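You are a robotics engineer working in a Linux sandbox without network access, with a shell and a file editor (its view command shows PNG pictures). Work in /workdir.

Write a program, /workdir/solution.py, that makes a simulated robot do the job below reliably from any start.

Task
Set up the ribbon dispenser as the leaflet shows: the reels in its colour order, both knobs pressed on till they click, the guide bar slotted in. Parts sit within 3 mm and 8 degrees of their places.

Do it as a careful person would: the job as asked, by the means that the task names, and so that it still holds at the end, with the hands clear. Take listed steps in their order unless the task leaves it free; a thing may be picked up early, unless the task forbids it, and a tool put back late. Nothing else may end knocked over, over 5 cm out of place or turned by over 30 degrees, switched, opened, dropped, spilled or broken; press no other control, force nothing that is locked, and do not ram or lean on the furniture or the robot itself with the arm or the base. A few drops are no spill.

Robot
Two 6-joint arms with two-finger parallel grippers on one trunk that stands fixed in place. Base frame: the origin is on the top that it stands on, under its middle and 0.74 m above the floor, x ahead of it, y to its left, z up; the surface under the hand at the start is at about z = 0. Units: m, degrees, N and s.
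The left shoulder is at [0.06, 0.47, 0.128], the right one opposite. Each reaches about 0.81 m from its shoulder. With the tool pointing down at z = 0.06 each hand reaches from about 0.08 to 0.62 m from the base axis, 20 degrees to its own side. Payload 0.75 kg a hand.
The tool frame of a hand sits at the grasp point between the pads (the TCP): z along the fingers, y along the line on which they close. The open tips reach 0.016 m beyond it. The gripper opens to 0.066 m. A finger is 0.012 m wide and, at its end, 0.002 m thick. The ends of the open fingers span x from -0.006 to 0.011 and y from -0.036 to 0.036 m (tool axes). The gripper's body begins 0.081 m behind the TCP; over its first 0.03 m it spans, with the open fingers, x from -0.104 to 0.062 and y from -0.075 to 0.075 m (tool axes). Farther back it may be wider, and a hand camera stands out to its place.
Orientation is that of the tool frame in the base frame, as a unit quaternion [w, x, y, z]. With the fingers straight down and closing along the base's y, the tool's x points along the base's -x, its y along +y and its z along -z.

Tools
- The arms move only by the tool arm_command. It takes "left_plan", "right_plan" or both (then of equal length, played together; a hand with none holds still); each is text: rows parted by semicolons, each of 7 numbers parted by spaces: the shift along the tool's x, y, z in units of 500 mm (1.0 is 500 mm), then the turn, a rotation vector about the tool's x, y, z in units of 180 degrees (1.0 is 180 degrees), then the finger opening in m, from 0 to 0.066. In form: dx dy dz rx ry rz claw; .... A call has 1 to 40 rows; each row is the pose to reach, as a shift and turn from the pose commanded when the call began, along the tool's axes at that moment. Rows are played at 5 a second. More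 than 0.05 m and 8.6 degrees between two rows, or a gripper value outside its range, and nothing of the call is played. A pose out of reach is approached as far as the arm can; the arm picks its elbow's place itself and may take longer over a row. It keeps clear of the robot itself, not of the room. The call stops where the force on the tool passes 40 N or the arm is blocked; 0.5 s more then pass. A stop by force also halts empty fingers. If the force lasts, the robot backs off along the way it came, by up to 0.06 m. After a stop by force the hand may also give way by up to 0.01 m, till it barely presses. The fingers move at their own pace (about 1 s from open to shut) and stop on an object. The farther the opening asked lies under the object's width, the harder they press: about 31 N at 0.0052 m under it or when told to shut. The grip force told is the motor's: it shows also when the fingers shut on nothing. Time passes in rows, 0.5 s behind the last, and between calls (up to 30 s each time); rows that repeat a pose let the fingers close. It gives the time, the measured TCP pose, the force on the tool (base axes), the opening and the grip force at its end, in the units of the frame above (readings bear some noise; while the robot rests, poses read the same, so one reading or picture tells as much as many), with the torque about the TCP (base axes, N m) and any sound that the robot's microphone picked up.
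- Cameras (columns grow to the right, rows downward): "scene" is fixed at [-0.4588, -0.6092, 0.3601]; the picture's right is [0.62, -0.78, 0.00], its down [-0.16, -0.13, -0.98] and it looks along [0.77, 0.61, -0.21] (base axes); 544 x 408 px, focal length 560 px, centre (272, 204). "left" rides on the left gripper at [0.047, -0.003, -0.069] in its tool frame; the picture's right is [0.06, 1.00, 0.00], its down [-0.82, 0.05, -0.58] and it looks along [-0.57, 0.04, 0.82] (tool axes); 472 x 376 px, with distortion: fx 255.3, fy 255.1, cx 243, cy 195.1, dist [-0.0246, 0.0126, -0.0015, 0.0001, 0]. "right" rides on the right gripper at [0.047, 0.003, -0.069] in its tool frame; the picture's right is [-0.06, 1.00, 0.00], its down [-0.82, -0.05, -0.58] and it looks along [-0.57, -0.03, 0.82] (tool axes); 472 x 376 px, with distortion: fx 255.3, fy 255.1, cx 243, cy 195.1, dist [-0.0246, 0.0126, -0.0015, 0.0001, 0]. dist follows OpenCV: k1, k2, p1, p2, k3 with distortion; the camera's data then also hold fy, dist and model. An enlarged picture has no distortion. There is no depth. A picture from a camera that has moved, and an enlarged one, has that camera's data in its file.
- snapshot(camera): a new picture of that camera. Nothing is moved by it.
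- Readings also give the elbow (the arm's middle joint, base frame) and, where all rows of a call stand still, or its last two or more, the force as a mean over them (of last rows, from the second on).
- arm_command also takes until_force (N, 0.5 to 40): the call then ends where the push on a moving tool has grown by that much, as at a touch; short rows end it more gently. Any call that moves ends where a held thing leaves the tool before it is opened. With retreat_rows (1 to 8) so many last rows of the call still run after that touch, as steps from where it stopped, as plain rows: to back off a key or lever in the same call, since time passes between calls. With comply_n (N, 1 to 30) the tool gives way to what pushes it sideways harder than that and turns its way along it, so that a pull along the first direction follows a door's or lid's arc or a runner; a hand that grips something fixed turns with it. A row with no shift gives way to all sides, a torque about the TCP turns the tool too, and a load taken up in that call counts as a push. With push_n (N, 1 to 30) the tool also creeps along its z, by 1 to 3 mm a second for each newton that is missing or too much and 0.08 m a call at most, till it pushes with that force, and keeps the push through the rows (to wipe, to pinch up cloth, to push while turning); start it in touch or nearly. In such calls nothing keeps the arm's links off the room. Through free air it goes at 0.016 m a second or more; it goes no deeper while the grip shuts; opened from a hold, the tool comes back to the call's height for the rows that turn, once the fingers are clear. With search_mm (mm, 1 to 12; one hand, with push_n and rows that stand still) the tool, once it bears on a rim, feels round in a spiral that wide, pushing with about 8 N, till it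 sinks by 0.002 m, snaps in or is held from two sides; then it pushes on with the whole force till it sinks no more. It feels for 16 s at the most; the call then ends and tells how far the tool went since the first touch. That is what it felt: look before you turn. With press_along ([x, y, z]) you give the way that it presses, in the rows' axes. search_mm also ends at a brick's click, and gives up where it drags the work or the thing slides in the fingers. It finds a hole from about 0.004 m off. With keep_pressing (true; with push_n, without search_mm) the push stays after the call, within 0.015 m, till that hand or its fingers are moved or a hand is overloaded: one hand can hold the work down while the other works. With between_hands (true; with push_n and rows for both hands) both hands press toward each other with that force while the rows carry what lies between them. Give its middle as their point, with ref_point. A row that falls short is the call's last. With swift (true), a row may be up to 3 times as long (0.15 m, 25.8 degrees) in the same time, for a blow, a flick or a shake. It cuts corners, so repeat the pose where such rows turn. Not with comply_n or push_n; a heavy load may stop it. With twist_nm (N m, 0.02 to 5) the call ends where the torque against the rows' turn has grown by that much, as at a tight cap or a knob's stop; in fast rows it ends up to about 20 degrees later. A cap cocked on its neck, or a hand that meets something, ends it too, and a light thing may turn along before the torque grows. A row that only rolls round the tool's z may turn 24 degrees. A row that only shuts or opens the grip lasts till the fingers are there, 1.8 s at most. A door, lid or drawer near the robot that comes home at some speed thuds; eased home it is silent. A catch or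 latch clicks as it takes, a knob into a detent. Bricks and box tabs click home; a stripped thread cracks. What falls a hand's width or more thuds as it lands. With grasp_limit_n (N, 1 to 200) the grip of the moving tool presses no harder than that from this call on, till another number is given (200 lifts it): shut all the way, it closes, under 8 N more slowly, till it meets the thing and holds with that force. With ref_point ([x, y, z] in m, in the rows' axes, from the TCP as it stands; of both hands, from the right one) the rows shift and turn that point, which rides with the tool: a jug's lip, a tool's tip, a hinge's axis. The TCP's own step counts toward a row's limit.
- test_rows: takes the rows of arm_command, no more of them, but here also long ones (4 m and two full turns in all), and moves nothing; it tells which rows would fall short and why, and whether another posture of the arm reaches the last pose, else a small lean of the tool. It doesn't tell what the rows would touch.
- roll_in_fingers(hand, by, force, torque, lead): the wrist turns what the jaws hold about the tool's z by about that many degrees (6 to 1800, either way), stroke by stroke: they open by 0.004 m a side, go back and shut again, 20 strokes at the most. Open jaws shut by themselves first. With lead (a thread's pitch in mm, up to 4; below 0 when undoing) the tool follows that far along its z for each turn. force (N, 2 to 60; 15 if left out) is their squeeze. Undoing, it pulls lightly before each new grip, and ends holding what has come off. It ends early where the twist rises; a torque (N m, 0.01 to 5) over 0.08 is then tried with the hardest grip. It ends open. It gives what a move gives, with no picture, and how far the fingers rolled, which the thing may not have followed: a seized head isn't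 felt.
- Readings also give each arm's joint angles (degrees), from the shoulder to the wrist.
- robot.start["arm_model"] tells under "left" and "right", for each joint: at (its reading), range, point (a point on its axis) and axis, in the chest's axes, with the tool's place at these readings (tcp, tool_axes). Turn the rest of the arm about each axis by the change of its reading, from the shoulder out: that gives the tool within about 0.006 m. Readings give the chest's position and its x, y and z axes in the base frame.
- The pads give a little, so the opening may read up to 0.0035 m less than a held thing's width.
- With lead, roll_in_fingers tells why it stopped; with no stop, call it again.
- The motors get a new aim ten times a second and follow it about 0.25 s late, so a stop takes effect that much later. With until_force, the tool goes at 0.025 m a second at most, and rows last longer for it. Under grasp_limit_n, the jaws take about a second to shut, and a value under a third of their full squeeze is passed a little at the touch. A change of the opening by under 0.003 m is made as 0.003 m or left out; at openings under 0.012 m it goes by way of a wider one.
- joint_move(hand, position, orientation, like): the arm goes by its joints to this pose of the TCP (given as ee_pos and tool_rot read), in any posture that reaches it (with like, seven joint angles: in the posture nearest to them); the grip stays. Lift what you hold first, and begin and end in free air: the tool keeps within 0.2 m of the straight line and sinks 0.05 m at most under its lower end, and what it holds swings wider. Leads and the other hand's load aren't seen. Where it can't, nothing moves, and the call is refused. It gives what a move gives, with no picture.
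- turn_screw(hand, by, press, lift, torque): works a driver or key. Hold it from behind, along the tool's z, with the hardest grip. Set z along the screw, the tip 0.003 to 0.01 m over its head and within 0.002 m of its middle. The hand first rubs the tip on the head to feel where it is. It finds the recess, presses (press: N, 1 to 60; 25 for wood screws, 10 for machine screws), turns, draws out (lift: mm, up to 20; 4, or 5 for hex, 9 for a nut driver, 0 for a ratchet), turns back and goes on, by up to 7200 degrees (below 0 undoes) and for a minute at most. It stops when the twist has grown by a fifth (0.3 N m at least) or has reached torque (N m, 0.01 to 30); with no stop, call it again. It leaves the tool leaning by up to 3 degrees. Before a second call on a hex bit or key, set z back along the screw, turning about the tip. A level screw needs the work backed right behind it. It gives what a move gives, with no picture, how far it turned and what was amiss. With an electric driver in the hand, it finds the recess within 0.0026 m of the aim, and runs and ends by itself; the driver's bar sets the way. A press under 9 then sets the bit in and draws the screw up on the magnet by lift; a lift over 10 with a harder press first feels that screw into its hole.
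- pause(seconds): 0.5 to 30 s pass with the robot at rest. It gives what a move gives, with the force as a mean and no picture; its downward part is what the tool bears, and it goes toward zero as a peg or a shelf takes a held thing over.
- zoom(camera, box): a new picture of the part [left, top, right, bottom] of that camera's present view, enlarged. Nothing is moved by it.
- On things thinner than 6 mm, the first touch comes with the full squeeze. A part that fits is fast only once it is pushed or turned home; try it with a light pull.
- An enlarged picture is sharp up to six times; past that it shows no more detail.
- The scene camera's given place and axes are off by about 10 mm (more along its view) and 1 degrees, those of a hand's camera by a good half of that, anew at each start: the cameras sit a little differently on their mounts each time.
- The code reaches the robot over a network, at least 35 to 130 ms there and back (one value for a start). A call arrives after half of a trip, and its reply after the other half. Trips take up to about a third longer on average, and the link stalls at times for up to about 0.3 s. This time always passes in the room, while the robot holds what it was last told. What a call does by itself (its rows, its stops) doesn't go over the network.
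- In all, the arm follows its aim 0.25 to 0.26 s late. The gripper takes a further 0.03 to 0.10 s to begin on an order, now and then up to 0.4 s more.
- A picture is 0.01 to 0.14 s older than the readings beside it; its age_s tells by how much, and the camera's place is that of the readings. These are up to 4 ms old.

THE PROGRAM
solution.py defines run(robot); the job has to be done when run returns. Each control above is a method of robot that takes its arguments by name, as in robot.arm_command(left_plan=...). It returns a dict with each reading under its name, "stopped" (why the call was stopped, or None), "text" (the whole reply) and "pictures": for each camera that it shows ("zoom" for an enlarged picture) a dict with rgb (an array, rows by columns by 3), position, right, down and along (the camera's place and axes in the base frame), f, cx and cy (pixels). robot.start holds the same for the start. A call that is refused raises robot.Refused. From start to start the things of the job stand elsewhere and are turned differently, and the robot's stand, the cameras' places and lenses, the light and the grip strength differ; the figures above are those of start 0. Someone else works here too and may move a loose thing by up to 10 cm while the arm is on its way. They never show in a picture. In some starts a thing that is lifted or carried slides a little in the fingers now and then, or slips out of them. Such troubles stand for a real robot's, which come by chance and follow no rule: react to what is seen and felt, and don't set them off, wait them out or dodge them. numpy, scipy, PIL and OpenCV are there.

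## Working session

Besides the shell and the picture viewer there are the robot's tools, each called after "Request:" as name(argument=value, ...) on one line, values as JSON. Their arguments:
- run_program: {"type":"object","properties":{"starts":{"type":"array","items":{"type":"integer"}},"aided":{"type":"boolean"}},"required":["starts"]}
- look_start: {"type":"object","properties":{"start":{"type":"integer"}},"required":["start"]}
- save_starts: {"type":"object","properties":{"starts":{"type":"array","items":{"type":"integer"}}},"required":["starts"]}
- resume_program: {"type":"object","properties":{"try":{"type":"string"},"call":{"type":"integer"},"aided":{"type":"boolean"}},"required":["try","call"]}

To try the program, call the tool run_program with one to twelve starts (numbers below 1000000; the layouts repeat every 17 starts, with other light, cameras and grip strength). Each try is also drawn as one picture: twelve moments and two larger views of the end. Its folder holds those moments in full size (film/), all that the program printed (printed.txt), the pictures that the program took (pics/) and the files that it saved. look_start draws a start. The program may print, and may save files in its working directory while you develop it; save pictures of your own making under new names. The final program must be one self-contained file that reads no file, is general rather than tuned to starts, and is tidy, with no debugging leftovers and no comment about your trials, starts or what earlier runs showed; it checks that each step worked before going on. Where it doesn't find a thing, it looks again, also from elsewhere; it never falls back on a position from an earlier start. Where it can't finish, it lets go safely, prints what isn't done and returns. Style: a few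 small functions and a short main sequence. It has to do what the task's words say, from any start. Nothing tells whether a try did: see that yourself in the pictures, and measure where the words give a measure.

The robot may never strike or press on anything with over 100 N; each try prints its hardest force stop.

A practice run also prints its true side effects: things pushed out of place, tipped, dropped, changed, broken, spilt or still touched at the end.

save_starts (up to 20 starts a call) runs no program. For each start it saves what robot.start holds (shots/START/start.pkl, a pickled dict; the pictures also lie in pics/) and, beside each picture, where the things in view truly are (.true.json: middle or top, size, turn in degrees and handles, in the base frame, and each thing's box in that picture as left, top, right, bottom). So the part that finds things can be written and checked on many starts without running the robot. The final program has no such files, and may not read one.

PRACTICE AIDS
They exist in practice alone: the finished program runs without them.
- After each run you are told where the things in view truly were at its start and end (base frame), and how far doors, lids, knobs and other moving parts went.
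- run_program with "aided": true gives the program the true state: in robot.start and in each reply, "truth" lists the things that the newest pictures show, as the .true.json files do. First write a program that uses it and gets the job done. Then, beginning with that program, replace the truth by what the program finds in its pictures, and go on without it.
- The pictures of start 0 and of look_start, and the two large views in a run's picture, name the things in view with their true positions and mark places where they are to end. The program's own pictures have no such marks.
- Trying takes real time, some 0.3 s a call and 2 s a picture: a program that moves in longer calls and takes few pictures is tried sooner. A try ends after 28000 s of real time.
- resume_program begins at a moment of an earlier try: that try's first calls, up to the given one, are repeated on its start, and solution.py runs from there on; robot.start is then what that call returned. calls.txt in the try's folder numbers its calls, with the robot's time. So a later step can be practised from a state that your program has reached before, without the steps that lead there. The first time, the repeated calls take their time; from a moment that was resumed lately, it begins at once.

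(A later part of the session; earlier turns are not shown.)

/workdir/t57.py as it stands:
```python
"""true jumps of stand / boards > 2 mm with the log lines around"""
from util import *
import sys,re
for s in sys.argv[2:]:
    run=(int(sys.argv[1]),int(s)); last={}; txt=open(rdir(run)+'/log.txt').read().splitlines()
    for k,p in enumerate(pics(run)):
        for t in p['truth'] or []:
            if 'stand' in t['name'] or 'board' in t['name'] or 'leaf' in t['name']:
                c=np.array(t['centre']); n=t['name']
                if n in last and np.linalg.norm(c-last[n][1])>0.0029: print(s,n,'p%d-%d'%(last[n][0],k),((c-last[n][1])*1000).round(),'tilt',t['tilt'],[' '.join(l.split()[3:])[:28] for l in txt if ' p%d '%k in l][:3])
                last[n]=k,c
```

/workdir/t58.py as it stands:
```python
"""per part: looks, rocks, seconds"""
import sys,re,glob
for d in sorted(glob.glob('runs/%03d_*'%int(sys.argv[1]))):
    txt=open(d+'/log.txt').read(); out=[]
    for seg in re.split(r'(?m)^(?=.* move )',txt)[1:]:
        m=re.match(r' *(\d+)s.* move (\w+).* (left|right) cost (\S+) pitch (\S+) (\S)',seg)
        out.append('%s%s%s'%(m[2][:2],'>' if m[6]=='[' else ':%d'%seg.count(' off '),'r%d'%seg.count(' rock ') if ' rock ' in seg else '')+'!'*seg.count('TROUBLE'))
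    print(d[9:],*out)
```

```bash
cd /workdir && cat src/g_see.py
```

```text
# ---------------------------------------------------------------- finding things

CELL = 0.004
GROUND = np.stack(np.meshgrid(np.arange(-0.1, 0.76, CELL), np.arange(-0.68, 0.72, CELL), 0, indexing='ij'), -1)[:, :, 0]


def overhead(views, thing, height):
    """A map of a thing's colour on a level, as the mean of all the views that show each place."""
    points = GROUND + height * Z
    tones = np.array([sample(view.tone(thing.tone), view.project(points)) for view in views])
    some, plan = tones.max(0) > 0.3, np.zeros(points.shape[:2], np.float32)
    weights = np.array([view.shows(points[some], thing) * (view.eye[2] / length(points[some] - view.eye)) ** 4
                        for view in views])
    plan[some] = (weights * tones[:, some]).sum(0) / (weights.sum(0) + 0.2)
    return plan


def rectangles(plan, size, count, rim=0.016):
    """The poses, best first, at which a rectangle of that size stands out most from its rim on a map."""
    span = int((length(np.array(size)) / 2 + rim) / CELL) + 1
    x, y = np.mgrid[-span:span + 1, -span:span + 1] * CELL
    yaws, scores = np.radians(np.arange(0, 180, 4)), []
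    for yaw in yaws:
        out = np.maximum(np.abs(x * np.cos(yaw) + y * np.sin(yaw)) - size[0] / 2,
                         np.abs(y * np.cos(yaw) - x * np.sin(yaw)) - size[1] / 2)
        inside, around = out <= 0, (out > 0) & (out < rim)
        scores.append(cv2.filter2D(plan, -1, inside / inside.sum() - around / around.sum(), borderType=cv2.BORDER_CONSTANT))
    score, which = np.max(scores, 0), np.argmax(scores, 0)
    for _ in range(count):
        at = np.unravel_index(score.argmax(), score.shape)
        yield pose(GROUND[at], turn(Z * yaws[which[at]]))
        score[length(GROUND - GROUND[at]) < 0.03] = -1


def swung(view, T, angle):
    """Likely nudges of a thing at T, as it appears when the wrist is off by about that many degrees."""
    return spread(4, angle, lever=T[:3, 3] - apply(view.camera @ inv(view.arm.mount), -HAND * Z))


def search_stand(views, stand, tilt):
    plan = overhead(views, stand, 0.02) * (length(GROUND - [0.28, 0.05, 0]) < 0.3)
    guesses = [T @ pose(R=turn(Z * flip)) for T in rectangles(plan, (0.228, 0.122), 4) for flip in (0, np.pi)]
    return best_of(fit(views, stand, T, spread((6, 6, 3 * tilt), (tilt, tilt, 2))) for T in guesses)


def sighting(view, thing, T):
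    """Where a thing's edge points lie in a picture: the points in its own frame, their pixels and their normals."""
    points, normals, _ = outline(view, thing, T, 50)
    return view, thing, apply(inv(T), points), view.project(points), normals


def sight_stand(cell):
    """Look at the stand from several sides with each hand."""
    sightings = []
    for arm in cell.arms:
        guess, before = pose((0.28, 0.05, 0)), len(sightings)
        for yaw, lean, sway in ((0, 15, 0), (-65, 30, -15), (-130, 10, 15), (0, 38, 0), (130, 25, -15), (65, 10, 20)):
            poses = (viewpoint(arm, apply(guess, 0.04 * Z), 0.36 / np.cos(np.hypot(more, sway) * DEG), yaw, more, sway)
                     for more in range(lean, 60, 5))
            if visit(cell, arm, poses):
                view = arm.look()
                quality, T = fit([view], cell.stand, guess, swung(view, guess, 2.5))
                if quality < 0.55:
                    quality, T = search_stand([view], cell.stand, 3)
                quality, T = fit([view], cell.stand, T, spread(4, 1.5))
                if quality > 0.5:
                    guess = T
                    sightings.append(sighting(view, cell.stand, T))
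        if len(sightings) < before + 3:
            raise Trouble(f'the {arm.side} camera did not see the stand often enough')
    cell.stand.pose = guess
    return sightings


def calibrate(cell, sightings):
    """Find the errors of the joints' readings and the cameras' mounts with which all sightings agree."""
    def misses(x):
        for arm, (errors, shift) in zip(cell.arms, x[:24].reshape(2, 2, 6)):
            arm.errors, arm.mount = errors, nudged(pose(), shift) @ arm.first_mount
        for thing, (*place, yaw) in zip(things, x[24:].reshape(-1, 3)):
            thing.pose = pose((*place, 0), turn(Z * yaw))
        found = [x[:24] / likely]
        for view, thing, points, pixels, normals in sightings:
            relocate(view)
            found.append(((view.project(apply(thing.pose, points)) - pixels) * normals).sum(1) / 2)
        return np.concatenate(found)

    things = list({thing: 0 for _, thing, *_ in sightings})
    likely = np.tile(np.r_[[2 * DEG] * 6, np.diag(spread(0.6, 0.4))], 2)
    start = [np.r_[arm.errors, np.zeros(6)] for arm in cell.arms]
    start += [(*thing.pose[:2, 3], np.arctan2(thing.pose[1, 0], thing.pose[0, 0])) for thing in things]
    result = least_squares(misses, np.concatenate(start), loss='soft_l1', x_scale=0.01, ftol=1e-4)
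    log('calibration', len(sightings), result.fun[24:].std().round(2))  # dev
    if np.mean(np.abs(misses(result.x)) > 2) > 0.1:
        raise Trouble('the sightings do not agree')


def relocate(view):
    view.camera = chain(view.arm.shoulder, view.arm.true(view.read))[0] @ view.arm.mount


def balance(arm, views):
    """Set a camera's colour gains so that the commonest colour, the table's, comes out as its bluish grey."""
    points, views = GROUND[::3, ::3].reshape(-1, 3), [view for view in views if view.arm is arm]
    logs = np.log(5 + np.vstack([sample(view.rgb, view.project(points)[None])[0, view.shows(points)] for view in views]))
    counts = cv2.GaussianBlur(np.histogram2d(*(logs[:, ::2] - logs[:, 1:2]).T, 100, [(-0.5, 0.5)] * 2)[0], (0, 0), 1.5)
    red, blue = np.array(np.unravel_index(counts.argmax(), counts.shape)) / 100 - 0.495
    gains = np.exp([-0.07 - red, 0, 0.04 - blue], dtype=np.float32)
    arm.gains = arm.gains * gains
    for view in views:
        view.rgb *= gains


def find_board(cell, arm, views):
    """Add the board on an arm's side to the cell. Returns sightings of it."""
    board, own = Thing('board', BOARD, wood, BOARD + RAILS), [view for view in views if view.arm is arm]
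    guesses = rectangles(np.minimum(overhead(own, board, 0.015), 0.7) ** 2, (0.27, 0.22), 4)
    quality, T = best_of(fit(own, board, T, spread((10, 10, 2), (0.5, 0.5, 2))) for T in guesses)
    if quality < 0.25:
        return []
    board.pose = T
    cell.things.append(board)
    fits = [fit([view], board, T, swung(view, T, 1)) for view in views]
    return [sighting(view, board, seen) for view, (quality, seen) in zip(views, fits) if quality > 0.6]


def find_leaflet(views, leaflet):
    guesses = [pose((x, y, 0)) for x in np.arange(0.38, 0.6, 0.04) for y in np.arange(-0.08, 0.2, 0.08)]
    _, T = best_of(fit(views, leaflet, T, spread((20, 25, 2), (0.3, 0.3, 3))) for T in guesses)
    return best_of(fit(views, leaflet, nudged(T, np.r_[off, 0]), spread(5, 0.5))
                   for off in product((-0.01, 0.01), repeat=2))


def find_walls(views, leaflet):
    """The corner of the room: the leaflet stands at the back wall, and the table's colour ends at the left one."""
    wide = (overhead(views, Thing('table', TABLE, bluish), 0) > 0.4).sum(0) > 25
    return pose((leaflet.pose[0, 3] + 0.21, GROUND[0, wide, 1].max(initial=0.58), 0))


def read_order(view, leaflet, reels):
    """The reels from left to right as the leaflet's picture from above has them, its guide bar being in front."""
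    _, T = fit([view], leaflet, leaflet.pose, spread(3, 0.5))
    page = np.stack(np.meshgrid(0, np.arange(-110, -206, -1), np.arange(30, 100), indexing='ij'), -1)[0] * MM
    points = apply(T @ PAGE, page)
    plans = [sample(view.tone(reel.tone), view.project(points)) * view.shows(points, leaflet) for reel in reels]
    rows = np.array([cv2.GaussianBlur(plan, (0, 0), 3).max(1) for plan in plans])
    if rows.max(1).min() > 0.3 and np.diff(np.sort(rows.argmax(1))).min() > 5:
        return [reels[i] for i in np.argsort(rows.argmax(1))]


def blobs(views, part, size, count):
    """Places, best first, where a patch of a part's colour and about that size stands out."""
    heights = (0.013, 0.028, 0.043, ROD_Z * MM)
    plans = [overhead(views, part, height) for height in heights]
    scores = np.array([cv2.GaussianBlur(plan, (0, 0), 0.3 * size / CELL) - 0.7 * cv2.GaussianBlur(plan, (0, 0), size / CELL)
                       for plan in plans])
    for _ in range(count):
        level, *at = np.unravel_index(scores.argmax(), scores.shape)
        if scores.max() > 0.1:
            yield GROUND[*at] + heights[level] * Z
        scores[:, length(GROUND - GROUND[*at]) < 0.6 * size] = 0


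def filled(views, part, T):
    """How much of a part's outline at the pose T is filled with its colour."""
    points = apply(T, np.vstack([part.hulls[0].points * share for share in (0.2, 0.4, 0.6, 0.8)]))
    tones = [sample(view.tone(part.tone), view.project(points)[None])[0, view.shows(points, part)] for view in views]
    return np.concatenate(tones).sum() / (sum(map(len, tones)) + 3)


def weigh(views, part, guess, nudges, full=1.0):
    """Fit a part in the nearest views. Returns how well its edges and its colour agree with them, and its pose.

    full is the share of its colour that is enough."""
    views = [view for view in views if view.shows(apply(guess, part.hulls[0].points), part).any()]
    views = sorted(views, key=lambda view: length(view.eye - guess[:3, 3]))[:4]
    quality, T = fit(views, part, guess, nudges)
    T = T @ pose(R=turn(-X * rotvec(guess[:3, :3].T @ T[:3, :3])))
    return quality and quality * ramp(filled(views, part, T), 0, full), T


def pointing(place, yaw, rise):
    return pose(place, turn(Z * yaw * DEG) @ turn(Y * -rise * DEG))


def guess_bar(views, bar):
    """Poses of the bar on its edge, on a board or on the table."""
    for height in (0.028, 0.013):
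        for T in rectangles(overhead(views, bar, height), (0.2, 0.016), 2):
            yield weigh(views, bar, pose(height * Z) @ T, spread(6, 2) * bar.freedom)[1]


def guess_round(views, part):
    axes = [(yaw, 0) for yaw in range(0, 180, 30)] + [(yaw, 50) for yaw in range(0, 360, 60)] + [(0, 90)]
    for place in blobs(views, part, 1.5 * part.radius, 8):
        yield best_of(weigh(views, part, pointing(place, *axis), spread(5, 12)) for axis in axes)[1]


def search(cell, views, part):
    """Look for a part wherever there is room for it, however it lies."""
    found = []
    for guess in (guess_round if part.round else guess_bar)(views, part):
        quality, T = weigh(views, part, guess, spread(2, 5 if part.round else 1) * part.freedom)
        if cell.clearance(np.r_[T[:3, 3], 0][None]) > (0.005 if part.round else -0.004):
            found.append((quality, T))
        if best_of(found)[0] > (0.35 if part.round else 0.6):
            break
    return best_of(found)


SURVEY = ((0.42, 0.38, 0.31, 0, 12), (0.26, 0.25, 0.32, 0, 15), (0.33, 0.2, 0.32, -90, 8),
          (0.38, 0.35, 0.32, -90, 14), (0.36, 0.46, 0.32, -90, 16))
SECOND_SURVEY = ((0.46, 0.44, 0.3, -45, 10), (0.42, 0.3, 0.32, 30, -10), (0.27, 0.14, 0.3, -30, 10),
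                 (0.2, 0.16, 0.3, -120, 0), (0.27, 0.36, 0.3, -150, 10))


def look_around(cell, spots):
    views = []
    park(cell, *cell.arms)
    for spot in spots:
        travel(cell, {arm: mirrored(arm, *spot) for arm in cell.arms})
        views += [arm.look() for arm in cell.arms]
    return views


def follow(views, part, rise=0):
    """Find a part again near where it was, about rise mm higher or lower. Returns whether it is there."""
    if part.pose is None:
        return False
    quality, T = weigh(views, part, part.pose, spread((6, 6, rise), 4) * part.freedom, 0.75)
    if quality > 0.35:
        part.pose = T
    return quality > 0.35


def find_parts(cell, views, parts):
    """Note where the parts are, with no pose for those that the views do not show."""
    lost = [part for part in parts if not follow(views, part)]
    for part in lost:
        part.pose = None
    for part in lost:
        quality, T = search(cell, views, part)
        log('found', part.name, '%.2f' % quality, T is not None and T[:3, [3, 0]].T.ravel())  # dev
        part.pose = T if quality > 0.2 else None


def see_stand(cell, view, slack):
    """Find the stand again within about slack mm, if enough of it is in the view."""
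    if len(outline(view, cell.stand, cell.stand.pose)[0]) < 60:
        return
    quality, T = fit([view], cell.stand, cell.stand.pose, spread(slack, slack / 3))
    log('  stand', '%.2f' % quality, (gap(cell.stand.pose, T) / U6).round(1), show=[(cell.stand, T)])  # dev
    if quality < 0.25:
        raise Trouble('the stand is not where it was')
    cell.shift_stand(T)


def get_bearings(cell):
    """Calibrate the arms and the cameras, and find everything on the table."""
    sightings = sight_stand(cell)
    calibrate(cell, sightings)
    views = look_around(cell, SURVEY)
    for arm in cell.arms:
        balance(arm, views)
    calibrate(cell, sightings + [seen for arm in cell.arms for seen in find_board(cell, arm, views)])
    quality, cell.leaflet.pose = find_leaflet(views, cell.leaflet)
    if quality < 0.2:
        raise Trouble('the leaflet was not found')
    cell.walls.pose, cell.unseen.pose = find_walls(views, cell.leaflet), None
    find_parts(cell, views, [*cell.reels, cell.bar, *cell.knobs])


def looks_at(cell, point, distance, angles):
    """Views of a point at each set of viewpoint angles that an arm can take up, the nearest arm first."""
    for angle in angles:
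        for arm in sorted(cell.arms, key=lambda arm: length(arm.shoulder - point)):
            if visit(cell, arm, [viewpoint(arm, point, distance, *angle)]):
                yield arm.look()
                break


def locate(cell, part):
    """Look at a loose part and its neighbours from close by, as they may have rolled or been moved."""
    views = []
    for view in looks_at(cell, part.pose[:3, 3], 0.27, [(0, 15, 0), (-60, 0, -20), (60, 0, 20), (0, 40, 0), (0, -20, 0)]):
        views.append(view)
        seen = [loose for loose in cell.parts if not cell.engaged(loose) and follow([view], loose)]
        if follow([view.arm.zoom(view, part.pose[:3, 3], part.radius + 0.018)], part, 5) or part in seen:
            return
    find_parts(cell, views, [part])
    if part.pose is None:
        raise Trouble(f'the {part.name} is gone from where it was')


def view_stand(cell):
    """A view of the whole stand from above and before it."""
    middle = apply(cell.stand.pose, 0.06 * Z)
    for lean, sway in product((30, 42, 18, 0, -15), (0, 15, -15)):
        facing = cell.stand.pose[:3, :3] @ turn(np.array([lean, sway, 0]) * DEG)
        for arm in sorted(cell.arms, key=lambda arm: length(arm.tool[:3, 3] - middle)):
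            if visit(cell, arm, (sighted(arm, middle, distance, facing @ turn(Z * yaw * DEG), 12)
                                 for distance, yaw in product((0.29, 0.26, 0.33), (90, -90)))):
                return arm.zoom(arm.look(), middle, 0.115)
    raise Trouble('no camera gets above the stand')


def stops(cell, part):
    """Poses in which a part may have stopped on its way to its seat, apart from those that others take up."""
    if part.round:
        others = [other.pose for other in cell.parts if other is not part and other.pose is not None]
        poses = [cell.short_of_seat(part, far) for far in np.arange(0, part.depth, 4)]
        return [T for T in poses if all(length((T - other)[:3, 3]) > 0.014 for other in others)]
    return [cell.short_of_seat(part, far) @ pose(along * MM * X, turn(Y * tilt))
            for far, tilt in ((0, 0), (5, 0.05), (5, -0.05), (10, 0.1), (10, -0.1), (20, 0))
            for along in ((0, -8, 8) if far > 5 else [0])]


def inspect(cell):
    """Measure how far each part on the stand is from its seat, and look there for those that are missing."""
    view = view_stand(cell)
    see_stand(cell, view, 3)
    for part in cell.parts:
        if part.pose is None or cell.engaged(part):
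            nudges = spread(0.7 + np.abs(part.way) + 2 * X * (not part.round), 0.5, cell.stand.pose)
            fits = [weigh([view], part, T, nudges, 0.75) for T in stops(cell, part) if filled([view], part, T) > 0.3]
            quality, T = best_of((quality * (1 - 0.12 * ramp(np.hypot(*cell.off_seat(part, T)), 2, 5)), T) for quality, T in fits)
            part.pose = T if quality > (0.15 if part.round and part.pose is not None else 0.25) else None
            log('  inspect', part.name, '%.2f' % quality, part.pose is not None and np.round(cell.off_seat(part), 1), show=[(part, T)])  # dev


def examine(cell, knob):
    """Make out which way a knob's hole faces, from a close look at one of its ends."""
    place, axes = knob.pose[:3, 3], [(yaw, 0) for yaw in range(0, 360, 30)] + [(0, 90), (0, -90)]
    for view in looks_at(cell, place, 0.19, [(0, 40, 0), (90, 0, 35), (-90, 0, -35), (0, -25, 0), (0, 20, 25), (0, 20, -25)]):
        views = [view.arm.zoom(view, place, 0.03)]
        _, T = best_of(weigh(views, knob, pointing(place, *axis), spread(4, 10)) for axis in axes)
        away, facing = sorted((weigh(views, knob, T @ pose(R=turn(Z * flip)), spread(2, 5)) for flip in (0, np.pi)),
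                              key=lambda end: end[1][:3, 0] @ (view.eye - place))
        views[0].things = []
        hole, _ = fit(views, Thing('hole', HOLE, brown), facing[1], spread(0.3, 1))
        quality, T = facing if hole > 0.33 else away
        log('  examine %.2f %.2f hole %.2f' % (facing[0], away[0], hole), T[:3, 0] @ unit(view.eye - place), show=[(knob, T)])  # dev
        if quality > 0.4 and abs(T[:3, 0] @ unit(view.eye - place)) > 0.3:
            knob.pose = T
            return
    raise Trouble('the hole of the knob was not found')


def read_leaflet(cell):
    """Give each part its seat on the stand, the reels in the leaflet's order."""
    def on_rod(part, end, x, slack):
        part.seat = pose(np.array([end * x, ROD_Y, ROD_Z]) * MM, turn(Z * np.pi * (end > 0)))
        part.way, part.depth, part.slack = -end * X, ROD_END + 11.2 - x, slack

    picture = apply(cell.leaflet.pose @ PAGE, (0, -0.155, 0.06))
    views = looks_at(cell, picture, 0.3, [(-40, 40, -20), (-40, 30, 0), (0, 45, -30), (0, 20, 0)])
    order = next(filter(None, (read_order(view, cell.leaflet, cell.reels) for view in views)), None)
    if order is None:
        raise Trouble('the leaflet could not be read')
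    for end, reels, knob in zip((-1, 1), (order[2::-1], order[3:]), cell.knobs):
        on_rod(knob, end, KNOB_X, 3)
        for rank, reel in enumerate(reels):
            on_rod(reel, end, REEL_PITCH * (rank + 1), 0.9)
    cell.bar.seat = pose(np.array([0, SLOT_Y, SLOT_FLOOR + 13]) * MM)
    cell.bar.way, cell.bar.depth, cell.bar.slack = -Z, SLOT_TOP - SLOT_FLOOR, 2
    cell.reels.sort(key=lambda reel: abs(reel.seat[0, 3]))


def look_again(cell, spots):
    """Look over the whole table for the stand and the loose parts."""
    views, T = look_around(cell, spots), cell.stand.pose
    level = pointing(T[:3, 3] * [1, 1, 0], np.arctan2(T[1, 0], T[0, 0]) / DEG, 0)
    cell.shift_stand(best_of([fit(views, cell.stand, level, spread((6, 6, 1), (0.3, 0.3, 2))),
                              search_stand(views, cell.stand, 0.3)])[1])
    inspect(cell)
    find_parts(cell, views, [part for part in (*cell.reels, cell.bar, *cell.knobs) if not cell.engaged(part)])
```

```bash
cd /workdir && cat src/h_plan.py src/i_do.py
```

```text
# ---------------------------------------------------------------- choosing grips

def backed(T, distance):
    """The tool pose T drawn back, half way between straight up and along the fingers."""
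    return nudged(T, unit(Z - T[:3, 2]) * distance)


def tightness(cell, arm, part, angles):
    """A cost that grows as the hand comes near other things at any of these joint angles."""
    balls = np.vstack([arm.balls(q, part.opening) for q in angles] + [arm.balls(angles[0], part.width)])
    balls[balls[:, 3] > 0.014, 3] += 0.008
    rooms = np.array([thing.clearance(balls) for thing in cell.things if thing.pose is not None and thing is not part])
    return (np.maximum(7 - rooms / MM, 0) ** 2).sum() / 16


def best_turn(cell, arm, part, hold, poses, limit):
    """The least cost at which an arm holds a part so at all these poses, and the turn of the part that it takes."""
    options, best = [], (limit, None)
    for turned in part.turns[(poses[0] @ part.turns @ inv(hold))[:, 2, 2] < -0.45]:
        tools = [T @ turned @ inv(hold) for T in poses]
        cost = (np.arccos(min(-tools[0][2, 2], 1)) / (45 * DEG)) ** 2
        if cost < limit:
            angles, slacks = zip(*(ease(arm, T) for T in tools + [backed(tools[-1], far) for far in (0.015, 0.035, 0.06)]))
            if min(slacks) > 0:
                strain = max(3 * ramp(-q[2] / DEG, 10, 58) ** 2 + (q[5] / 4) ** 2 for q in angles)
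                options.append((cost + strain + max(1.5 - min(slacks) / 8, 0) ** 2, turned, angles))
    for cost, turned, angles in sorted(options, key=lambda option: option[0]):
        if cost < best[0]:
            best = min(best, (cost + tightness(cell, arm, part, angles), turned), key=lambda option: option[0])
    return best


def grips(cell, part, poses, choices=None, limit=15):
    """(cost, arm, hold, turn) for each way to hold a part at these poses, best first. choices are earlier such grips."""
    if choices is None:
        choices = [((np.arccos(abs(hold[0, 0])) / (50 * DEG)) ** 2 + length(hold[:3, 3]) / 0.04, arm, hold, None)
                   for arm in cell.arms for hold in part.holds]
    found = []
    for cost, arm, hold, _ in choices:
        if cost < limit and length(poses[0][:3, 3] - arm.shoulder) < 0.78:
            more, turned = best_turn(cell, arm, part, hold, poses, limit - cost)
            found += [(cost + more, arm, hold, turned)] * (turned is not None)
    return sorted(found, key=lambda grip: grip[0])


def pressing_holds(cell):
    """For each knob an arm and the knob's pose before its closed fingertips, with room between the hands."""
    def ways(knob):
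        T = cell.short_of_seat(knob, 0)
        return [(cost, arm, hold @ inv(turned), arm.balls(joints_for(arm.shoulder, T @ turned @ inv(hold))))
                for cost, arm, hold, turned in grips(cell, knob, [T, cell.short_of_seat(knob, 10)], choices)]

    choices = [((45 - lean) / 20, arm, pointing((tip * MM, 0, 0.016), yaw, lean) @ pose(0.0114 * X), None)
               for arm in cell.arms for tip, yaw in ((8.2, 0), (-2, 180)) for lean in range(20, 50, 5)]
    for a, b in sorted(product(*map(ways, cell.knobs)), key=lambda pair: pair[0][0] + pair[1][0]):
        if a[1] is not b[1] and apart(a[3], b[3]) > 0.04:
            log('press', a[0], b[0], a[2][:3, 0], b[2][:3, 0])  # dev
            return a[1:3], b[1:3]
    raise Trouble('the two knobs cannot be pressed at once')


def resting_places(cell, part):
    """(cost, pose) for the ways in which a part can stand or lie on the table with room around it."""
    stances = [turn(Z * yaw * DEG) for yaw in range(0, 360 // part.flips, 30)] + [turn(Y * np.pi / 2)] * (part in cell.reels)
    for x, y, R in product(np.arange(0.1, 0.55, 0.04), np.arange(-0.44, 0.45, 0.04), stances):
        T = pose((x, y, -(part.hulls[0].points @ R[2]).min()), R)
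        room = cell.clearance(np.c_[apply(T, part.balls[:, :3]), part.balls[:, 3]], [cell.table, part])
        if room > 0.018:
            yield 1.5 * ramp(room, 0.06, 0.018) + length(T[:3, 3] - cell.stand.pose[:3, 3]), T


def choose_move(cell, part):
    """The arm, hold and turn with which to take a part, and where to set it down if it needs a second grip.

    To be fitted, the bar has to be held near the end that is under the camera."""
    def fitting(choices):
        return [grip for grip in grips(cell, part, cell.seat_poses(part), choices)
                if part.round or grip[2][:3, 3] @ grip[2][:3, 0] < -0.055]

    takes, gives = grips(cell, part, [part.pose]), fitting(None)
    if not takes or not gives:
        raise Trouble(f'no grip on the {part.name}')
    best, chosen, stop = 28, None, None
    for direct in fitting(takes)[:1]:
        best, chosen = direct[0] - 1, direct
    for cost, T in sorted(resting_places(cell, part), key=lambda place: place[0]) if best > takes[0][0] else []:
        for put in grips(cell, part, [T], takes[:10], best - cost - gives[0][0])[:1]:
            retake = min([10] + [grip[0] for grip in grips(cell, part, [T], gives[:8], best - cost - put[0])])
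            if cost + put[0] + retake < best:
                best, chosen, stop = cost + put[0] + retake, put, T
    if chosen is None:
        raise Trouble(f'no way to move the {part.name}')
    log('move', part.name, chosen[1].side, 'cost %.1f' % best, 'pitch %.0f' % (np.arctan2(chosen[2][0, 2], chosen[2][0, 0]) / DEG), stop is not None and stop[:3, 3])  # dev
    return *next(take[1:] for take in takes if take[1] is chosen[1] and take[2] is chosen[2]), stop


# ---------------------------------------------------------------- handling parts

def grasp(cell, arm, part, hold, turned):
    """Close in on a part by eye and grip it."""
    arm.claw = min(part.opening + 0.016, OPEN)
    travel(cell, {arm: backed(part.pose @ turned @ inv(hold), 0.06)})
    for distance, slack in ((0.028, 6), (0, 2)):
        view = arm.zoom(arm.look(), part.pose[:3, 3], part.radius + 3 * slack * MM)
        quality, T = weigh([view], part, part.pose, spread(slack, slack) * part.freedom, 0.6)
        log('  see', '%.2f' % quality, (gap(part.pose, T) / U6).round(1), show=[(part, T)])  # dev
        if quality < 0.22 or length(gap(part.pose, T)[:3]) > 4 * slack * MM:
            raise Trouble(f'the {part.name} is not where it was')
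        part.pose, arm.claw = T, arm.claw if distance else part.opening
        arm.reach(backed(T @ turned @ inv(hold), distance), within=4 if distance else 2)
    arm.grip(0)
    log('  grip', arm.width, (gap(T @ turned @ inv(hold), arm.tool) / U6).round(1))  # dev
    if abs(arm.width + 0.002 - part.width) > 0.003 + part.width / 10:
        raise Trouble(f'the grip on the {part.name} failed')
    arm.held, arm.in_hand = part, nudged(hold @ inv(turned), (inv(arm.tool) @ T - hold)[:3, 3] * [1, 0, 1])


def take(cell, arm, part, hold, turned):
    grasp(cell, arm, part, hold, turned)
    arm.reach(nudged(arm.tool, 0.05 * Z))
    check_hold(arm)


def check_hold(arm):
    """See how the held part now sits in the fingers; the farther it seems to have slid, the plainer that must show."""
    def refit(pitch, size):
        nudges = spread(2, 4) if part.round else spread((2, 0.1, 2), (0.05, 3, 0.05), tool, (part.pose - tool)[:3, 3])
        quality, T = weigh(views, part, tool @ nudged(arm.in_hand, np.r_[0 * X, Y * pitch * DEG]), size * nudges, 0.6)
        slid = gap(pose(), inv(tool) @ T @ inv(arm.in_hand))
        return quality * (1 - (0.37 if part.round else 0.15) * ramp(length(slid[:3]) / MM + 8 * length(slid[3:]), -0.7, 3)), T

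    view, part, tool = arm.look(), arm.held, arm.tool
    views = [arm.zoom(view, part.pose[:3, 3], part.radius + 0.008)]
    quality, T = best_of([(weigh(views, part, part.pose, spread(0.1, 0.1), 0.6)[0] + 0.03, part.pose), refit(0, 1)])
    if quality < 0.35:
        quality, T = best_of([(quality, T)] + [refit(pitch, 2) for pitch in ((-20, 0, 20) if part.round else [0])])
    log('  hold', '%.2f' % quality, (gap(arm.in_hand, inv(arm.tool) @ T) / U6).round(1), show=[(part, T)])  # dev
    if quality < 0.15:
        raise Trouble(f'the {part.name} does not sit in the fingers')
    part.pose, arm.in_hand = T, inv(arm.tool) @ T
    return view


def let_go(arm):
    part, arm.held = arm.held, None
    part.pose = arm.tool @ arm.in_hand
    arm.grip(min(part.opening, 2.1 * part.width))
    arm.reach(backed(arm.tool, 0.06))


def carry(cell, arm, poses):
    """Bring the held part over the last of its poses, turned so that it can go to them all."""
    _, turned = best_turn(cell, arm, arm.held, arm.in_hand, poses, 30)
    if turned is None:
        raise Trouble(f'the {arm.held.name} cannot be brought there as it is held')
    arm.in_hand = arm.in_hand @ inv(turned)
    travel(cell, {arm: backed(poses[-1] @ inv(arm.in_hand), 0.06)})


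def set_down(cell, arm, T):
    carry(cell, arm, [T])
    check_hold(arm)
    arm.reach(nudged(T, 0.005 * Z) @ inv(arm.in_hand), within=1.5)
    arm.reach(nudged(arm.tool, ((T - arm.tool @ arm.in_hand)[2, 3] - 0.0005) * Z))
    let_go(arm)


def fetch(cell, part):
    """Get a part into a hand that can fit it, by way of the table if it needs a new grip. Returns the arm."""
    for _ in range(4):
        locate(cell, part)
        if part in cell.knobs:
            examine(cell, part)
        arm, hold, turned, stop = choose_move(cell, part)
        park(cell, cell.other(arm))
        take(cell, arm, part, hold, turned)
        if stop is None:
            return arm
        set_down(cell, arm, stop)
    raise Trouble(f'no good grip on the {part.name}')


# ---------------------------------------------------------------- fitting parts

def watch(cell, arm, slack=1.5):
    """See the held part and the stand in one picture. Returns how many mm the part has still to go."""
    view = check_hold(arm)
    before, aside = cell.stand.pose, cell.off_seat(arm.held)[1]
    see_stand(cell, view, slack)
    if cell.engaged(arm.held) and cell.off_seat(arm.held)[1] > aside + 2:
        cell.shift_stand(before)  # the stand cannot have moved away from a part that is in it
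    log('  off', np.round(cell.off_seat(arm.held), 1))  # dev
    return cell.off_seat(arm.held)[0]


def bring(cell, arm, distance, slant=pose(), **how):
    """Move the held part to where it has so many mm still to go, turned and shifted there by slant."""
    arm.reach(cell.short_of_seat(arm.held, distance) @ slant @ inv(arm.in_hand), **how)


def line_up(cell, arm, short, slant=pose()):
    """Bring the held part in line with its way in, so many mm short of its first touch."""
    part = arm.held
    for within in (1.1, 1.1, 1.3, 1.3, 1.6, 1.6, 2, 2):
        bring(cell, arm, part.depth + short + 11.5, slant)
        watch(cell, arm)
        for ahead in (5.5, 0):
            bring(cell, arm, part.depth + short + ahead, slant, within=5)
        watch(cell, arm, 1)
        if cell.off_seat(part, part.pose @ inv(slant))[1] < within:
            return
    raise Trouble(f'the {part.name} could not be lined up')


def rock(cell, arm, poses, sway, rows):
    """Lead the held part through these poses, rocking it along the stand's axes so that it does not stay caught."""
    corners, shares = [arm.held.pose, *poses], np.arange(1, rows + 1) / rows
    poses = [nudged(A, share * gap(A, B)) for A, B in zip(corners, corners[1:]) for share in shares]
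    sways = np.sin(np.outer(range(1, len(poses) + 1), [45, 60, 45]) * DEG) * sway * MM @ cell.stand.pose[:3, :3].T
    play({arm: [joints_for(arm.shoulder, nudged(T, aside) @ inv(arm.in_hand)) for T, aside in zip(poses, sways)]})
    arm.held.pose = arm.tool @ arm.in_hand
    log('  rock', np.round(cell.off_seat(arm.held), 1), Rec.it.last[arm.side + '_force'])  # dev
    arm.held.round or arm.look()  # dev


def thread(cell, arm):
    """Ease the held part onto the rod, starting afresh where it sticks."""
    for _ in range(4):
        line_up(cell, arm, 2.5)
        bring(cell, arm, arm.held.depth - 6, pace=0.003)
        watch(cell, arm)
        if not cell.engaged(arm.held):
            rock(cell, arm, [cell.short_of_seat(arm.held, arm.held.depth - 8)], (0, 1.4, 2.7), 24)
            watch(cell, arm)
        if cell.engaged(arm.held):
            return
    raise Trouble(f'the {arm.held.name} did not go onto the rod')


def slot_in(cell, arm):
    """Dip the end of the held bar that is under the camera into its slot, then wag the other end down into its own."""
    def slant(along, tilt, wag=0.0):
        return pose(end * (100 + along) * MM * X, turn(np.array([0, end * tilt, wag]) * DEG)) @ pose(-end * 0.1 * X)

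    bar, end = arm.held, np.sign(arm.in_hand[0, 0])
    for _ in range(4):
        line_up(cell, arm, 4, slant(-2, 2.5))
        bring(cell, arm, 13, slant(-2, 2.5), pace=0.003)
        arm.look(); log('  rock dip')  # dev
        rock(cell, arm, [cell.short_of_seat(bar, 13) @ slant(1.5, 2.5)], (0, 0, 0), 4)
        wags = [cell.short_of_seat(bar, 13 - i / 3) @ slant(1, 1.8 - i / 2, 0.8 * (-1) ** i) for i in range(7)]
        rock(cell, arm, wags, (1, 0, 0), 4)
        rock(cell, arm, [cell.short_of_seat(bar, 5)], (1.5, 1, 0), 12)
        watch(cell, arm)
        if cell.engaged(bar):
            return
    raise Trouble('the guide bar did not go into its slots')


def slide_home(cell, arm):
    """Slide the held part along the rod to its seat, making up for what friction holds back."""
    left, extra = watch(cell, arm), 0
    for _ in range(10):
        if abs(left) < arm.held.slack:
            return
        goal = max(left - 30, 4) if left > 9 else 0
        bring(cell, arm, goal - extra, pace=0.006)
        left = watch(cell, arm)
        extra = np.clip(extra + 0.6 * (left - goal), -3, 4)


def regrasp(cell, part):
    """Grip a part that is on its way to its seat. Returns the arm."""
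    for _, arm, hold, turned in grips(cell, part, [part.pose, cell.short_of_seat(part, 0)], limit=30):
        park(cell, cell.other(arm))
        grasp(cell, arm, part, hold, turned)
        return arm
    raise Trouble(f'no grip on the {part.name}')


def place(cell, part):
    """Put a part into its seat, unless it is there."""
    for _ in range(3):
        if cell.seated(part):
            return
        if part.pose is None:
            raise Trouble(f'the {part.name} has not been found')
        if cell.engaged(part):
            arm = regrasp(cell, part)
        else:
            arm = fetch(cell, part)
            carry(cell, arm, cell.seat_poses(part))
            watch(cell, arm, 3)
            (thread if part.round else slot_in)(cell, arm)
        if part.round:
            slide_home(cell, arm)
        else:
            rock(cell, arm, [cell.short_of_seat(part, -4)], (1.5, 1, 0), 24)
        let_go(arm)
        inspect(cell)
        save(cell)  # dev
    if not cell.seated(part):
        raise Trouble(f'the {part.name} does not stay in its seat')


def share_knobs(cell):
    """The knobs are alike, so give each end of the rod the one that is nearer to it."""
    def distance(knobs):
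        return sum(length((cell.short_of_seat(knob, 0) - other.pose)[:3, 3]) ** 0.5
                   for knob, other in zip(cell.knobs, knobs) if other.pose is not None)

    a, b = cell.knobs
    if distance([b, a]) < distance([a, b]):
        a.pose, b.pose = b.pose, a.pose


def clicked(cell):
    return sum(arm.clicks for arm in cell.arms) >= len(cell.knobs)


def press_knobs(cell):
    """Press the knobs against each other with the fingertips, harder and harder, till both have clicked."""
    def tools(distance):
        return {arm: cell.short_of_seat(knob, distance) @ inv(hold) for knob, (arm, hold) in zip(cell.knobs, holds)}

    def press(force, distance=0):
        for knob, (arm, _) in zip(cell.knobs, holds):
            arm.push = force * cell.stand.pose[:3, :3] @ knob.way
        play({arm: arm.line(T, 0.004) for arm, T in tools(distance).items()})
        log('F', force, *[(gap(T, arm.tool) / U6).round(1) for arm, T in tools(0).items()], Rec.it.last['left_force'], Rec.it.last['right_force'])  # dev

    holds = pressing_holds(cell)
    park(cell, *cell.arms)
    for arm, T in tools(10).items():
        arm.claw = 0
        travel(cell, {arm: backed(T, 0.06)})
        arm.reach(T, within=4)
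    for force in range(0, 40, 3):
        press(force)
        if clicked(cell):
            break
    for force in (force + 3, force / 2, 0):
        press(force)
    press(0, 10)
    for arm in cell.arms:
        arm.reach(backed(arm.tool, 0.06))
        arm.claw = OPEN
    if not clicked(cell):
        raise Trouble('the knobs did not both click')
```

```bash
cd /workdir && python3 t58.py 24 2>&1 | head -40; python3 t57.py 24 88 90 99 97 2>&1 | head -60
```

```text
start101 gr> gr> gr:16r1 bl:10 ye> ye:15r1 pi:8 re> re:11 pu:7 kn:6 kn:6 gu:6r5
start103 gr:9 bl:9 ye:12 pi:12 re:8r1 pu> pu> pu:8 kn:7r1 kn:7r1 gu> gu:6r5
start106 gr> gr:9 bl> bl:10 ye:8 pi:8 re> re:7 pu> pu:7 kn:6 kn:6 gu:6r5
start87 gr:11 bl:12r1 ye:8 pi> pi:16r2 re:7 pu:10r1 kn:8 kn:6 gu:4r5
start88 gr:9 bl:13 ye:9 pi:11r1 re>! re> re:8 pu> pu:10 kn:19r4! kn:8 kn:6 gu> gu:11r9
start90 gr:14 bl:9 ye:8 pi:13 re:9 pu:18! kn:6 kn:7r1 gu:4r5
start91 gr:12 bl:11 ye:8 pi:8 re> re:7 pu:10 kn:6 kn:8r1 gu> gu:4r5
start97 gr:14r1 bl:9 ye:10 pi:17r1 re> re:8r1 pu:9 kn:10 kn:6 gu:6r5
start98 gr:9 bl:9 ye> ye:8 pi> pi:10 re:7 pu:9 kn:7r1 kn:8 gu:4r5
start99 gr:11 bl:9 ye> ye:8 pi:10 re:9 pu:7 kn:10r1 kn:8 gu:6r5
99 dispenser stand p223-224 [ 1. -5.  0.] tilt 0 []
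97 reel board p242-243 [-4.  0.  0.] tilt 0 []
```

```bash
cd /workdir && cat t43.py t57.py util.py mk.sh; ls runs/024_start88; cat runs/024_start88/printed.txt
```

```text
"""t43.py run start word p0 p1: estimated and true pose of a part in the stand frame, at pictures where both were fitted"""
from sh import *
import sys
def rows(run,word,p0=0,p1=9999):
    L=load(run); P=pics(run); S={}
    for n,kw,x in L:
        if n=='note' and kw=='show':
            for nm,T in x[1]:
                if T is not None: S.setdefault(x[0],{})[nm]=T
    for k,d in S.items():
        nm=[n for n in d if word in n]
        if p0<=k<=p1 and 'stand' in d and nm and len(d)==2:
            tr=(P[k]['truth'] or [])+(P[k-1]['truth'] if P[k]['zoom'] else [])
            st=[t for t in tr if 'stand' in t['name']]; pt=[t for t in tr if t['name'].endswith(word)]
            if not st or not pt: continue
            A=pose((*st[0]['centre'][:2],0),turn(Z*st[0]['yaw']*DEG))
            if A[:3,0]@d['stand'][:3,0]<0: A=A@pose(R=turn(Z*np.pi))
            E=inv(d['stand'])@d[nm[0]]; t=min(pt,key=lambda t:length(apply(inv(A),t['centre'])-E[:3,3]))
            yield k,E,apply(inv(A),t['centre']),t,st[0]
if __name__=='__main__':
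    a=sys.argv
    for k,E,c,t,st in rows((int(a[1]),int(a[2])),a[3],int(a[4]),int(a[5])):
        print(k,(E[:3,3]/MM).round(1),(E[1:3,0]/DEG).round(1),'true',(c/MM).round(1),t['yaw'],t['tilt'],t['foot_top_z'],'stand',st['centre'][:2],st['yaw'])
"""true jumps of stand / boards > 2 mm with the log lines around"""
from util import *
import sys,re
for s in sys.argv[2:]:
    run=(int(sys.argv[1]),int(s)); last={}; txt=open(rdir(run)+'/log.txt').read().splitlines()
    for k,p in enumerate(pics(run)):
        for t in p['truth'] or []:
            if 'stand' in t['name'] or 'board' in t['name'] or 'leaf' in t['name']:
                c=np.array(t['centre']); n=t['name']
                if n in last and np.linalg.norm(c-last[n][1])>0.0029: print(s,n,'p%d-%d'%(last[n][0],k),((c-last[n][1])*1000).round(),'tilt',t['tilt'],[' '.join(l.split()[3:])[:28] for l in txt if ' p%d '%k in l][:3])
                last[n]=k,c
import os; os.environ["OPENBLAS_NUM_THREADS"]="1"; os.environ["OMP_NUM_THREADS"]="1"
import pickle, numpy as np, cv2, glob
np.set_printoptions(precision=4, suppress=True, linewidth=170)
def rdir(run):
    if isinstance(run,tuple): return '/workdir/runs/%03d_start%d' % run
    return sorted(glob.glob('/workdir/runs/%03d_*' % run))[0]
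import functools
@functools.lru_cache(6)
def load(run):
    out=[]
    with open(rdir(run)+'/log.pkl','rb') as f:
        while True:
            try: out.append(pickle.load(f))
            except Exception: break
    return out
def pics(run):
    out=[]; last=None; tag=None
    for n,kw,r in load(run):
        if n=='note':
            if kw=='tag': tag=r
            continue
        if 'left_ee_pos' in r: last=r
        for c,p in r.get('pictures',{}).items():
            p=dict(p); p['cam']=kw.get('camera',c); p['zoom']=c=='zoom'; p['read']=last; p['truth']=r.get('truth'); p['tag']=tag; out.append(p)
    return out
def mont(ims, cols, sc=1.0, out='/workdir/v/a.png', labels=None):
    ims=[cv2.resize(np.ascontiguousarray(i),None,fx=sc,fy=sc,interpolation=cv2.INTER_AREA if sc<1 else cv2.INTER_CUBIC) for i in ims]
    H=max(i.shape[0] for i in ims); W=max(i.shape[1] for i in ims)
    M=np.zeros(((len(ims)+cols-1)//cols*H,cols*W,3),np.uint8)
    for k,i in enumerate(ims):
        r,c=divmod(k,cols)
        M[r*H:r*H+i.shape[0],c*W:c*W+i.shape[1]]=i if i.ndim==3 else i[...,None]
        cv2.putText(M,str(labels[k] if labels is not None else k),(c*W+3,r*H+H-6),0,0.45,(255,255,0),1)
    cv2.imwrite(out,M[...,::-1])
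#!/bin/bash
# usage: mk.sh [experiment]
cd /workdir; cat src/[a-w]_*.py src/x_dev.py ${1:+src/$1.py} > solution.py; python -c "import ast;ast.parse(open('/workdir/solution.py').read())"
calls.txt
film
film.png
log.pkl
log.txt
pics
printed.txt
solution.py
Trying again: the red reel is not where it was
Trying again: the knob did not go onto the rod
The dispenser is set up.
```

```bash
cd /workdir; grep -n -v "miss" runs/024_start88/log.txt | grep -n -B12 -A4 TROUBLE | cut -c1-150 | head -70
```

```text
169-192: 300s c250 p136   hold 0.65 [-0. -0. -0. -0.  0.  0.]
170-193: 300s c250 p136   stand 0.79 [ 0.  -0.3  0.1  0.  -0.1  0. ]
171-194: 300s c250 p136   off [0.6 0.3]
172-195: 307s c255 p138   stand 0.59 [-0.2 -0.1 -0.6 -0.2 -0.  -0.1]
173-196: 307s c255 p138   inspect green reel 0.51 [-0.4  0.1]
174-197: 307s c255 p138   inspect blue reel 0.51 [-0.3  0.3]
175-198: 307s c255 p138   inspect yellow reel 0.69 [0.5 0.4]
176-199: 307s c255 p138   inspect pink reel 0.60 [0.1 1. ]
177-200: 307s c255 p138 SAVE
178-201: 312s c258 p140 move red reel left cost 6.4 pitch -50 [ 0.14  -0.16   0.027]
179-202: 323s c261 p142   see 0.75 [ 0.1  0.1 -0.1 -0.5  1.6 -0. ]
180-204: 325s c264 p144   see 0.00 [ 0.3 -0.3  0.1  0.1  0.2 -0. ]
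181:205: 325s c264 p144 TROUBLE the red reel is not where it was
182-206: 354s c289 p156   stand 0.57 [-0.4  0.4  1.1 -0.3  0.3 -0.2]
183-207: 354s c289 p156   inspect green reel 0.52 [-0.4  0.2]
184-208: 354s c289 p156   inspect blue reel 0.48 [-0.4  0.2]
185-209: 354s c289 p156   inspect yellow reel 0.71 [0.5 0.5]
--
334-386: 602s c510 p274   stand 0.56 [ 0.8  0.  -1.9 -0.4 -1.3 -0.5]
335-387: 602s c510 p274   off [30.7  2.2]
336-390: 604s c514 p276   hold 0.75 [ 0.  0. -0.  0.  0. -0.]
337-391: 604s c514 p276   stand 0.74 [-0.1  0.3  0.   0.  -0.1 -0.1]
338-392: 604s c514 p276   off [16.2  0.7]
339-393: 606s c517 p278   hold 0.74 [ 0.  0.  0. -0.  0. -0.]
340-394: 606s c517 p278   stand 0.77 [-1.1 -0.5  1.7  0.2  1.2  0.3]
341-395: 606s c517 p278   off [13.3  1.8]
342-396: 613s c519 p278   rock [13.3  2.9] [11.2, 6.4, -4.0]
343-397: 613s c521 p280   hold 0.65 [ 0.  0.  0. -0. -0. -0.]
344-398: 613s c521 p280   stand 0.78 [-0.2 -0.2  0.3  0.1  0.2 -0.2]
345-399: 613s c521 p280   off [13.3  2.3]
346:400: 613s c521 p280 TROUBLE the knob did not go onto the rod
347-401: 625s c528 p282   hold 0.80 [ 0.  0.  0.  0. -0. -0.]
348-406: 667s c560 p294   stand 0.53 [-0.2  0.4  1.1 -0.2  0.1 -0.2]
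349-407: 667s c560 p294   inspect green reel 0.53 [-0.7  0.3]
350-408: 667s c560 p294   inspect blue reel 0.48 [-0.2  0.1]
```

```bash
cd /workdir && grep -v "miss" runs/024_start90/log.txt | grep -B62 -A12 TROUBLE | grep -v "hold\|  stand" | cut -c1-130 | head -70
```

```text
 344s c292 p156 SAVE
 348s c295 p158 move purple reel right cost 1.1 pitch -10 False
 352s c298 p160   see 0.66 [-0.4 -0.5  1.7  0.  -0.  -0. ]
 354s c301 p162   see 0.57 [-0.3 -0.1  0.6  0.  -0.2 -0.1]
 356s c303 p162   grip 0.0514 [ 0.5 -0.1  0.4  0.1  0.  -0.2]
 362s c307 p164   off [43.3 54. ]
 363s c309 p165   off [50.1  3.9]
 366s c312 p166   off [39.4  1. ]
 367s c314 p167   off [32.4  1.1]
 367s c315 p168   off [32.4  1.1]
 369s c317 p169   off [5.6 0.9]
 371s c319 p170   off [-0.5  0.6]
 377s c324 p172   inspect green reel 0.46 [0.4 0.6]
 377s c324 p172   inspect blue reel 0.54 [-1.   0.5]
 377s c324 p172   inspect yellow reel 0.51 [-0.4  0.6]
 377s c324 p172   inspect pink reel 0.47 [-1.3  1. ]
 377s c324 p172   inspect red reel 0.33 [0.2 0.7]
 377s c324 p172   inspect purple reel 0.37 [-2.4  0.6]
 377s c324 p172 SAVE
 385s c328 p174   see 0.48 [ 1.3 -1.4 -0.2 -0.2  0.4 -0.2]
 387s c331 p176   see 0.44 [ 0.4  0.   0.5  0.2 -0.4  0. ]
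 390s c333 p176   grip 0.0515 [ 0.1  0.6 -2.3  0.   0.2  0.3]
 390s c335 p178   off [-0.1  2.1]
 400s c341 p180   inspect green reel 0.46 [0.5 0.7]
 400s c341 p180   inspect blue reel 0.58 [-0.7  0.6]
 400s c341 p180   inspect yellow reel 0.53 [-0.4  0.7]
 400s c341 p180   inspect pink reel 0.46 [-1.4  1. ]
 400s c341 p180   inspect red reel 0.33 [0.  1.2]
 400s c341 p180   inspect purple reel 0.40 [-2.5  0.6]
 400s c341 p180 SAVE
 407s c345 p182   see 0.48 [ 1.7 -1.2 -0.9 -0.1  0.2 -0.3]
 409s c348 p184   see 0.44 [ 0.4 -0.1  0.7  0.2 -0.3  0.1]
 412s c350 p184   grip 0.0514 [-0.2 -0.5 -2.8  0.   0.2 -0.2]
 412s c352 p186   off [-0.6  2.2]
 422s c358 p188   inspect green reel 0.46 [0.6 1.7]
 422s c358 p188   inspect blue reel 0.57 [-1.   0.7]
 422s c358 p188   inspect yellow reel 0.51 [-0.4  0.6]
 422s c358 p188   inspect pink reel 0.48 [-1.5  1. ]
 422s c358 p188   inspect red reel 0.34 [0.2 0.5]
 422s c358 p188   inspect purple reel 0.39 [-2.8  0.5]
 422s c358 p188 SAVE
 422s c358 p188 TROUBLE the purple reel does not stay in its seat
 449s c382 p200   inspect green reel 0.44 [0.4 0.5]
 449s c382 p200   inspect blue reel 0.55 [-0.9  0.6]
 449s c382 p200   inspect yellow reel 0.52 [-0.4  0.7]
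 449s c382 p200   inspect pink reel 0.53 [-1.3  1.2]
 449s c382 p200   inspect red reel 0.35 [0.1 1.2]
 449s c382 p200   inspect purple reel 0.43 [-2.7  0.7]
 457s c386 p202   see 0.47 [ 1.6 -1.3 -1.1 -0.1  0.2 -0.2]
 459s c389 p204   see 0.42 [ 0.5 -0.3  0.9  0.1 -0.2  0.1]
 462s c391 p204   grip 0.0514 [ 0.1 -0.6 -1.  -0.2 -0.1 -0.3]
```

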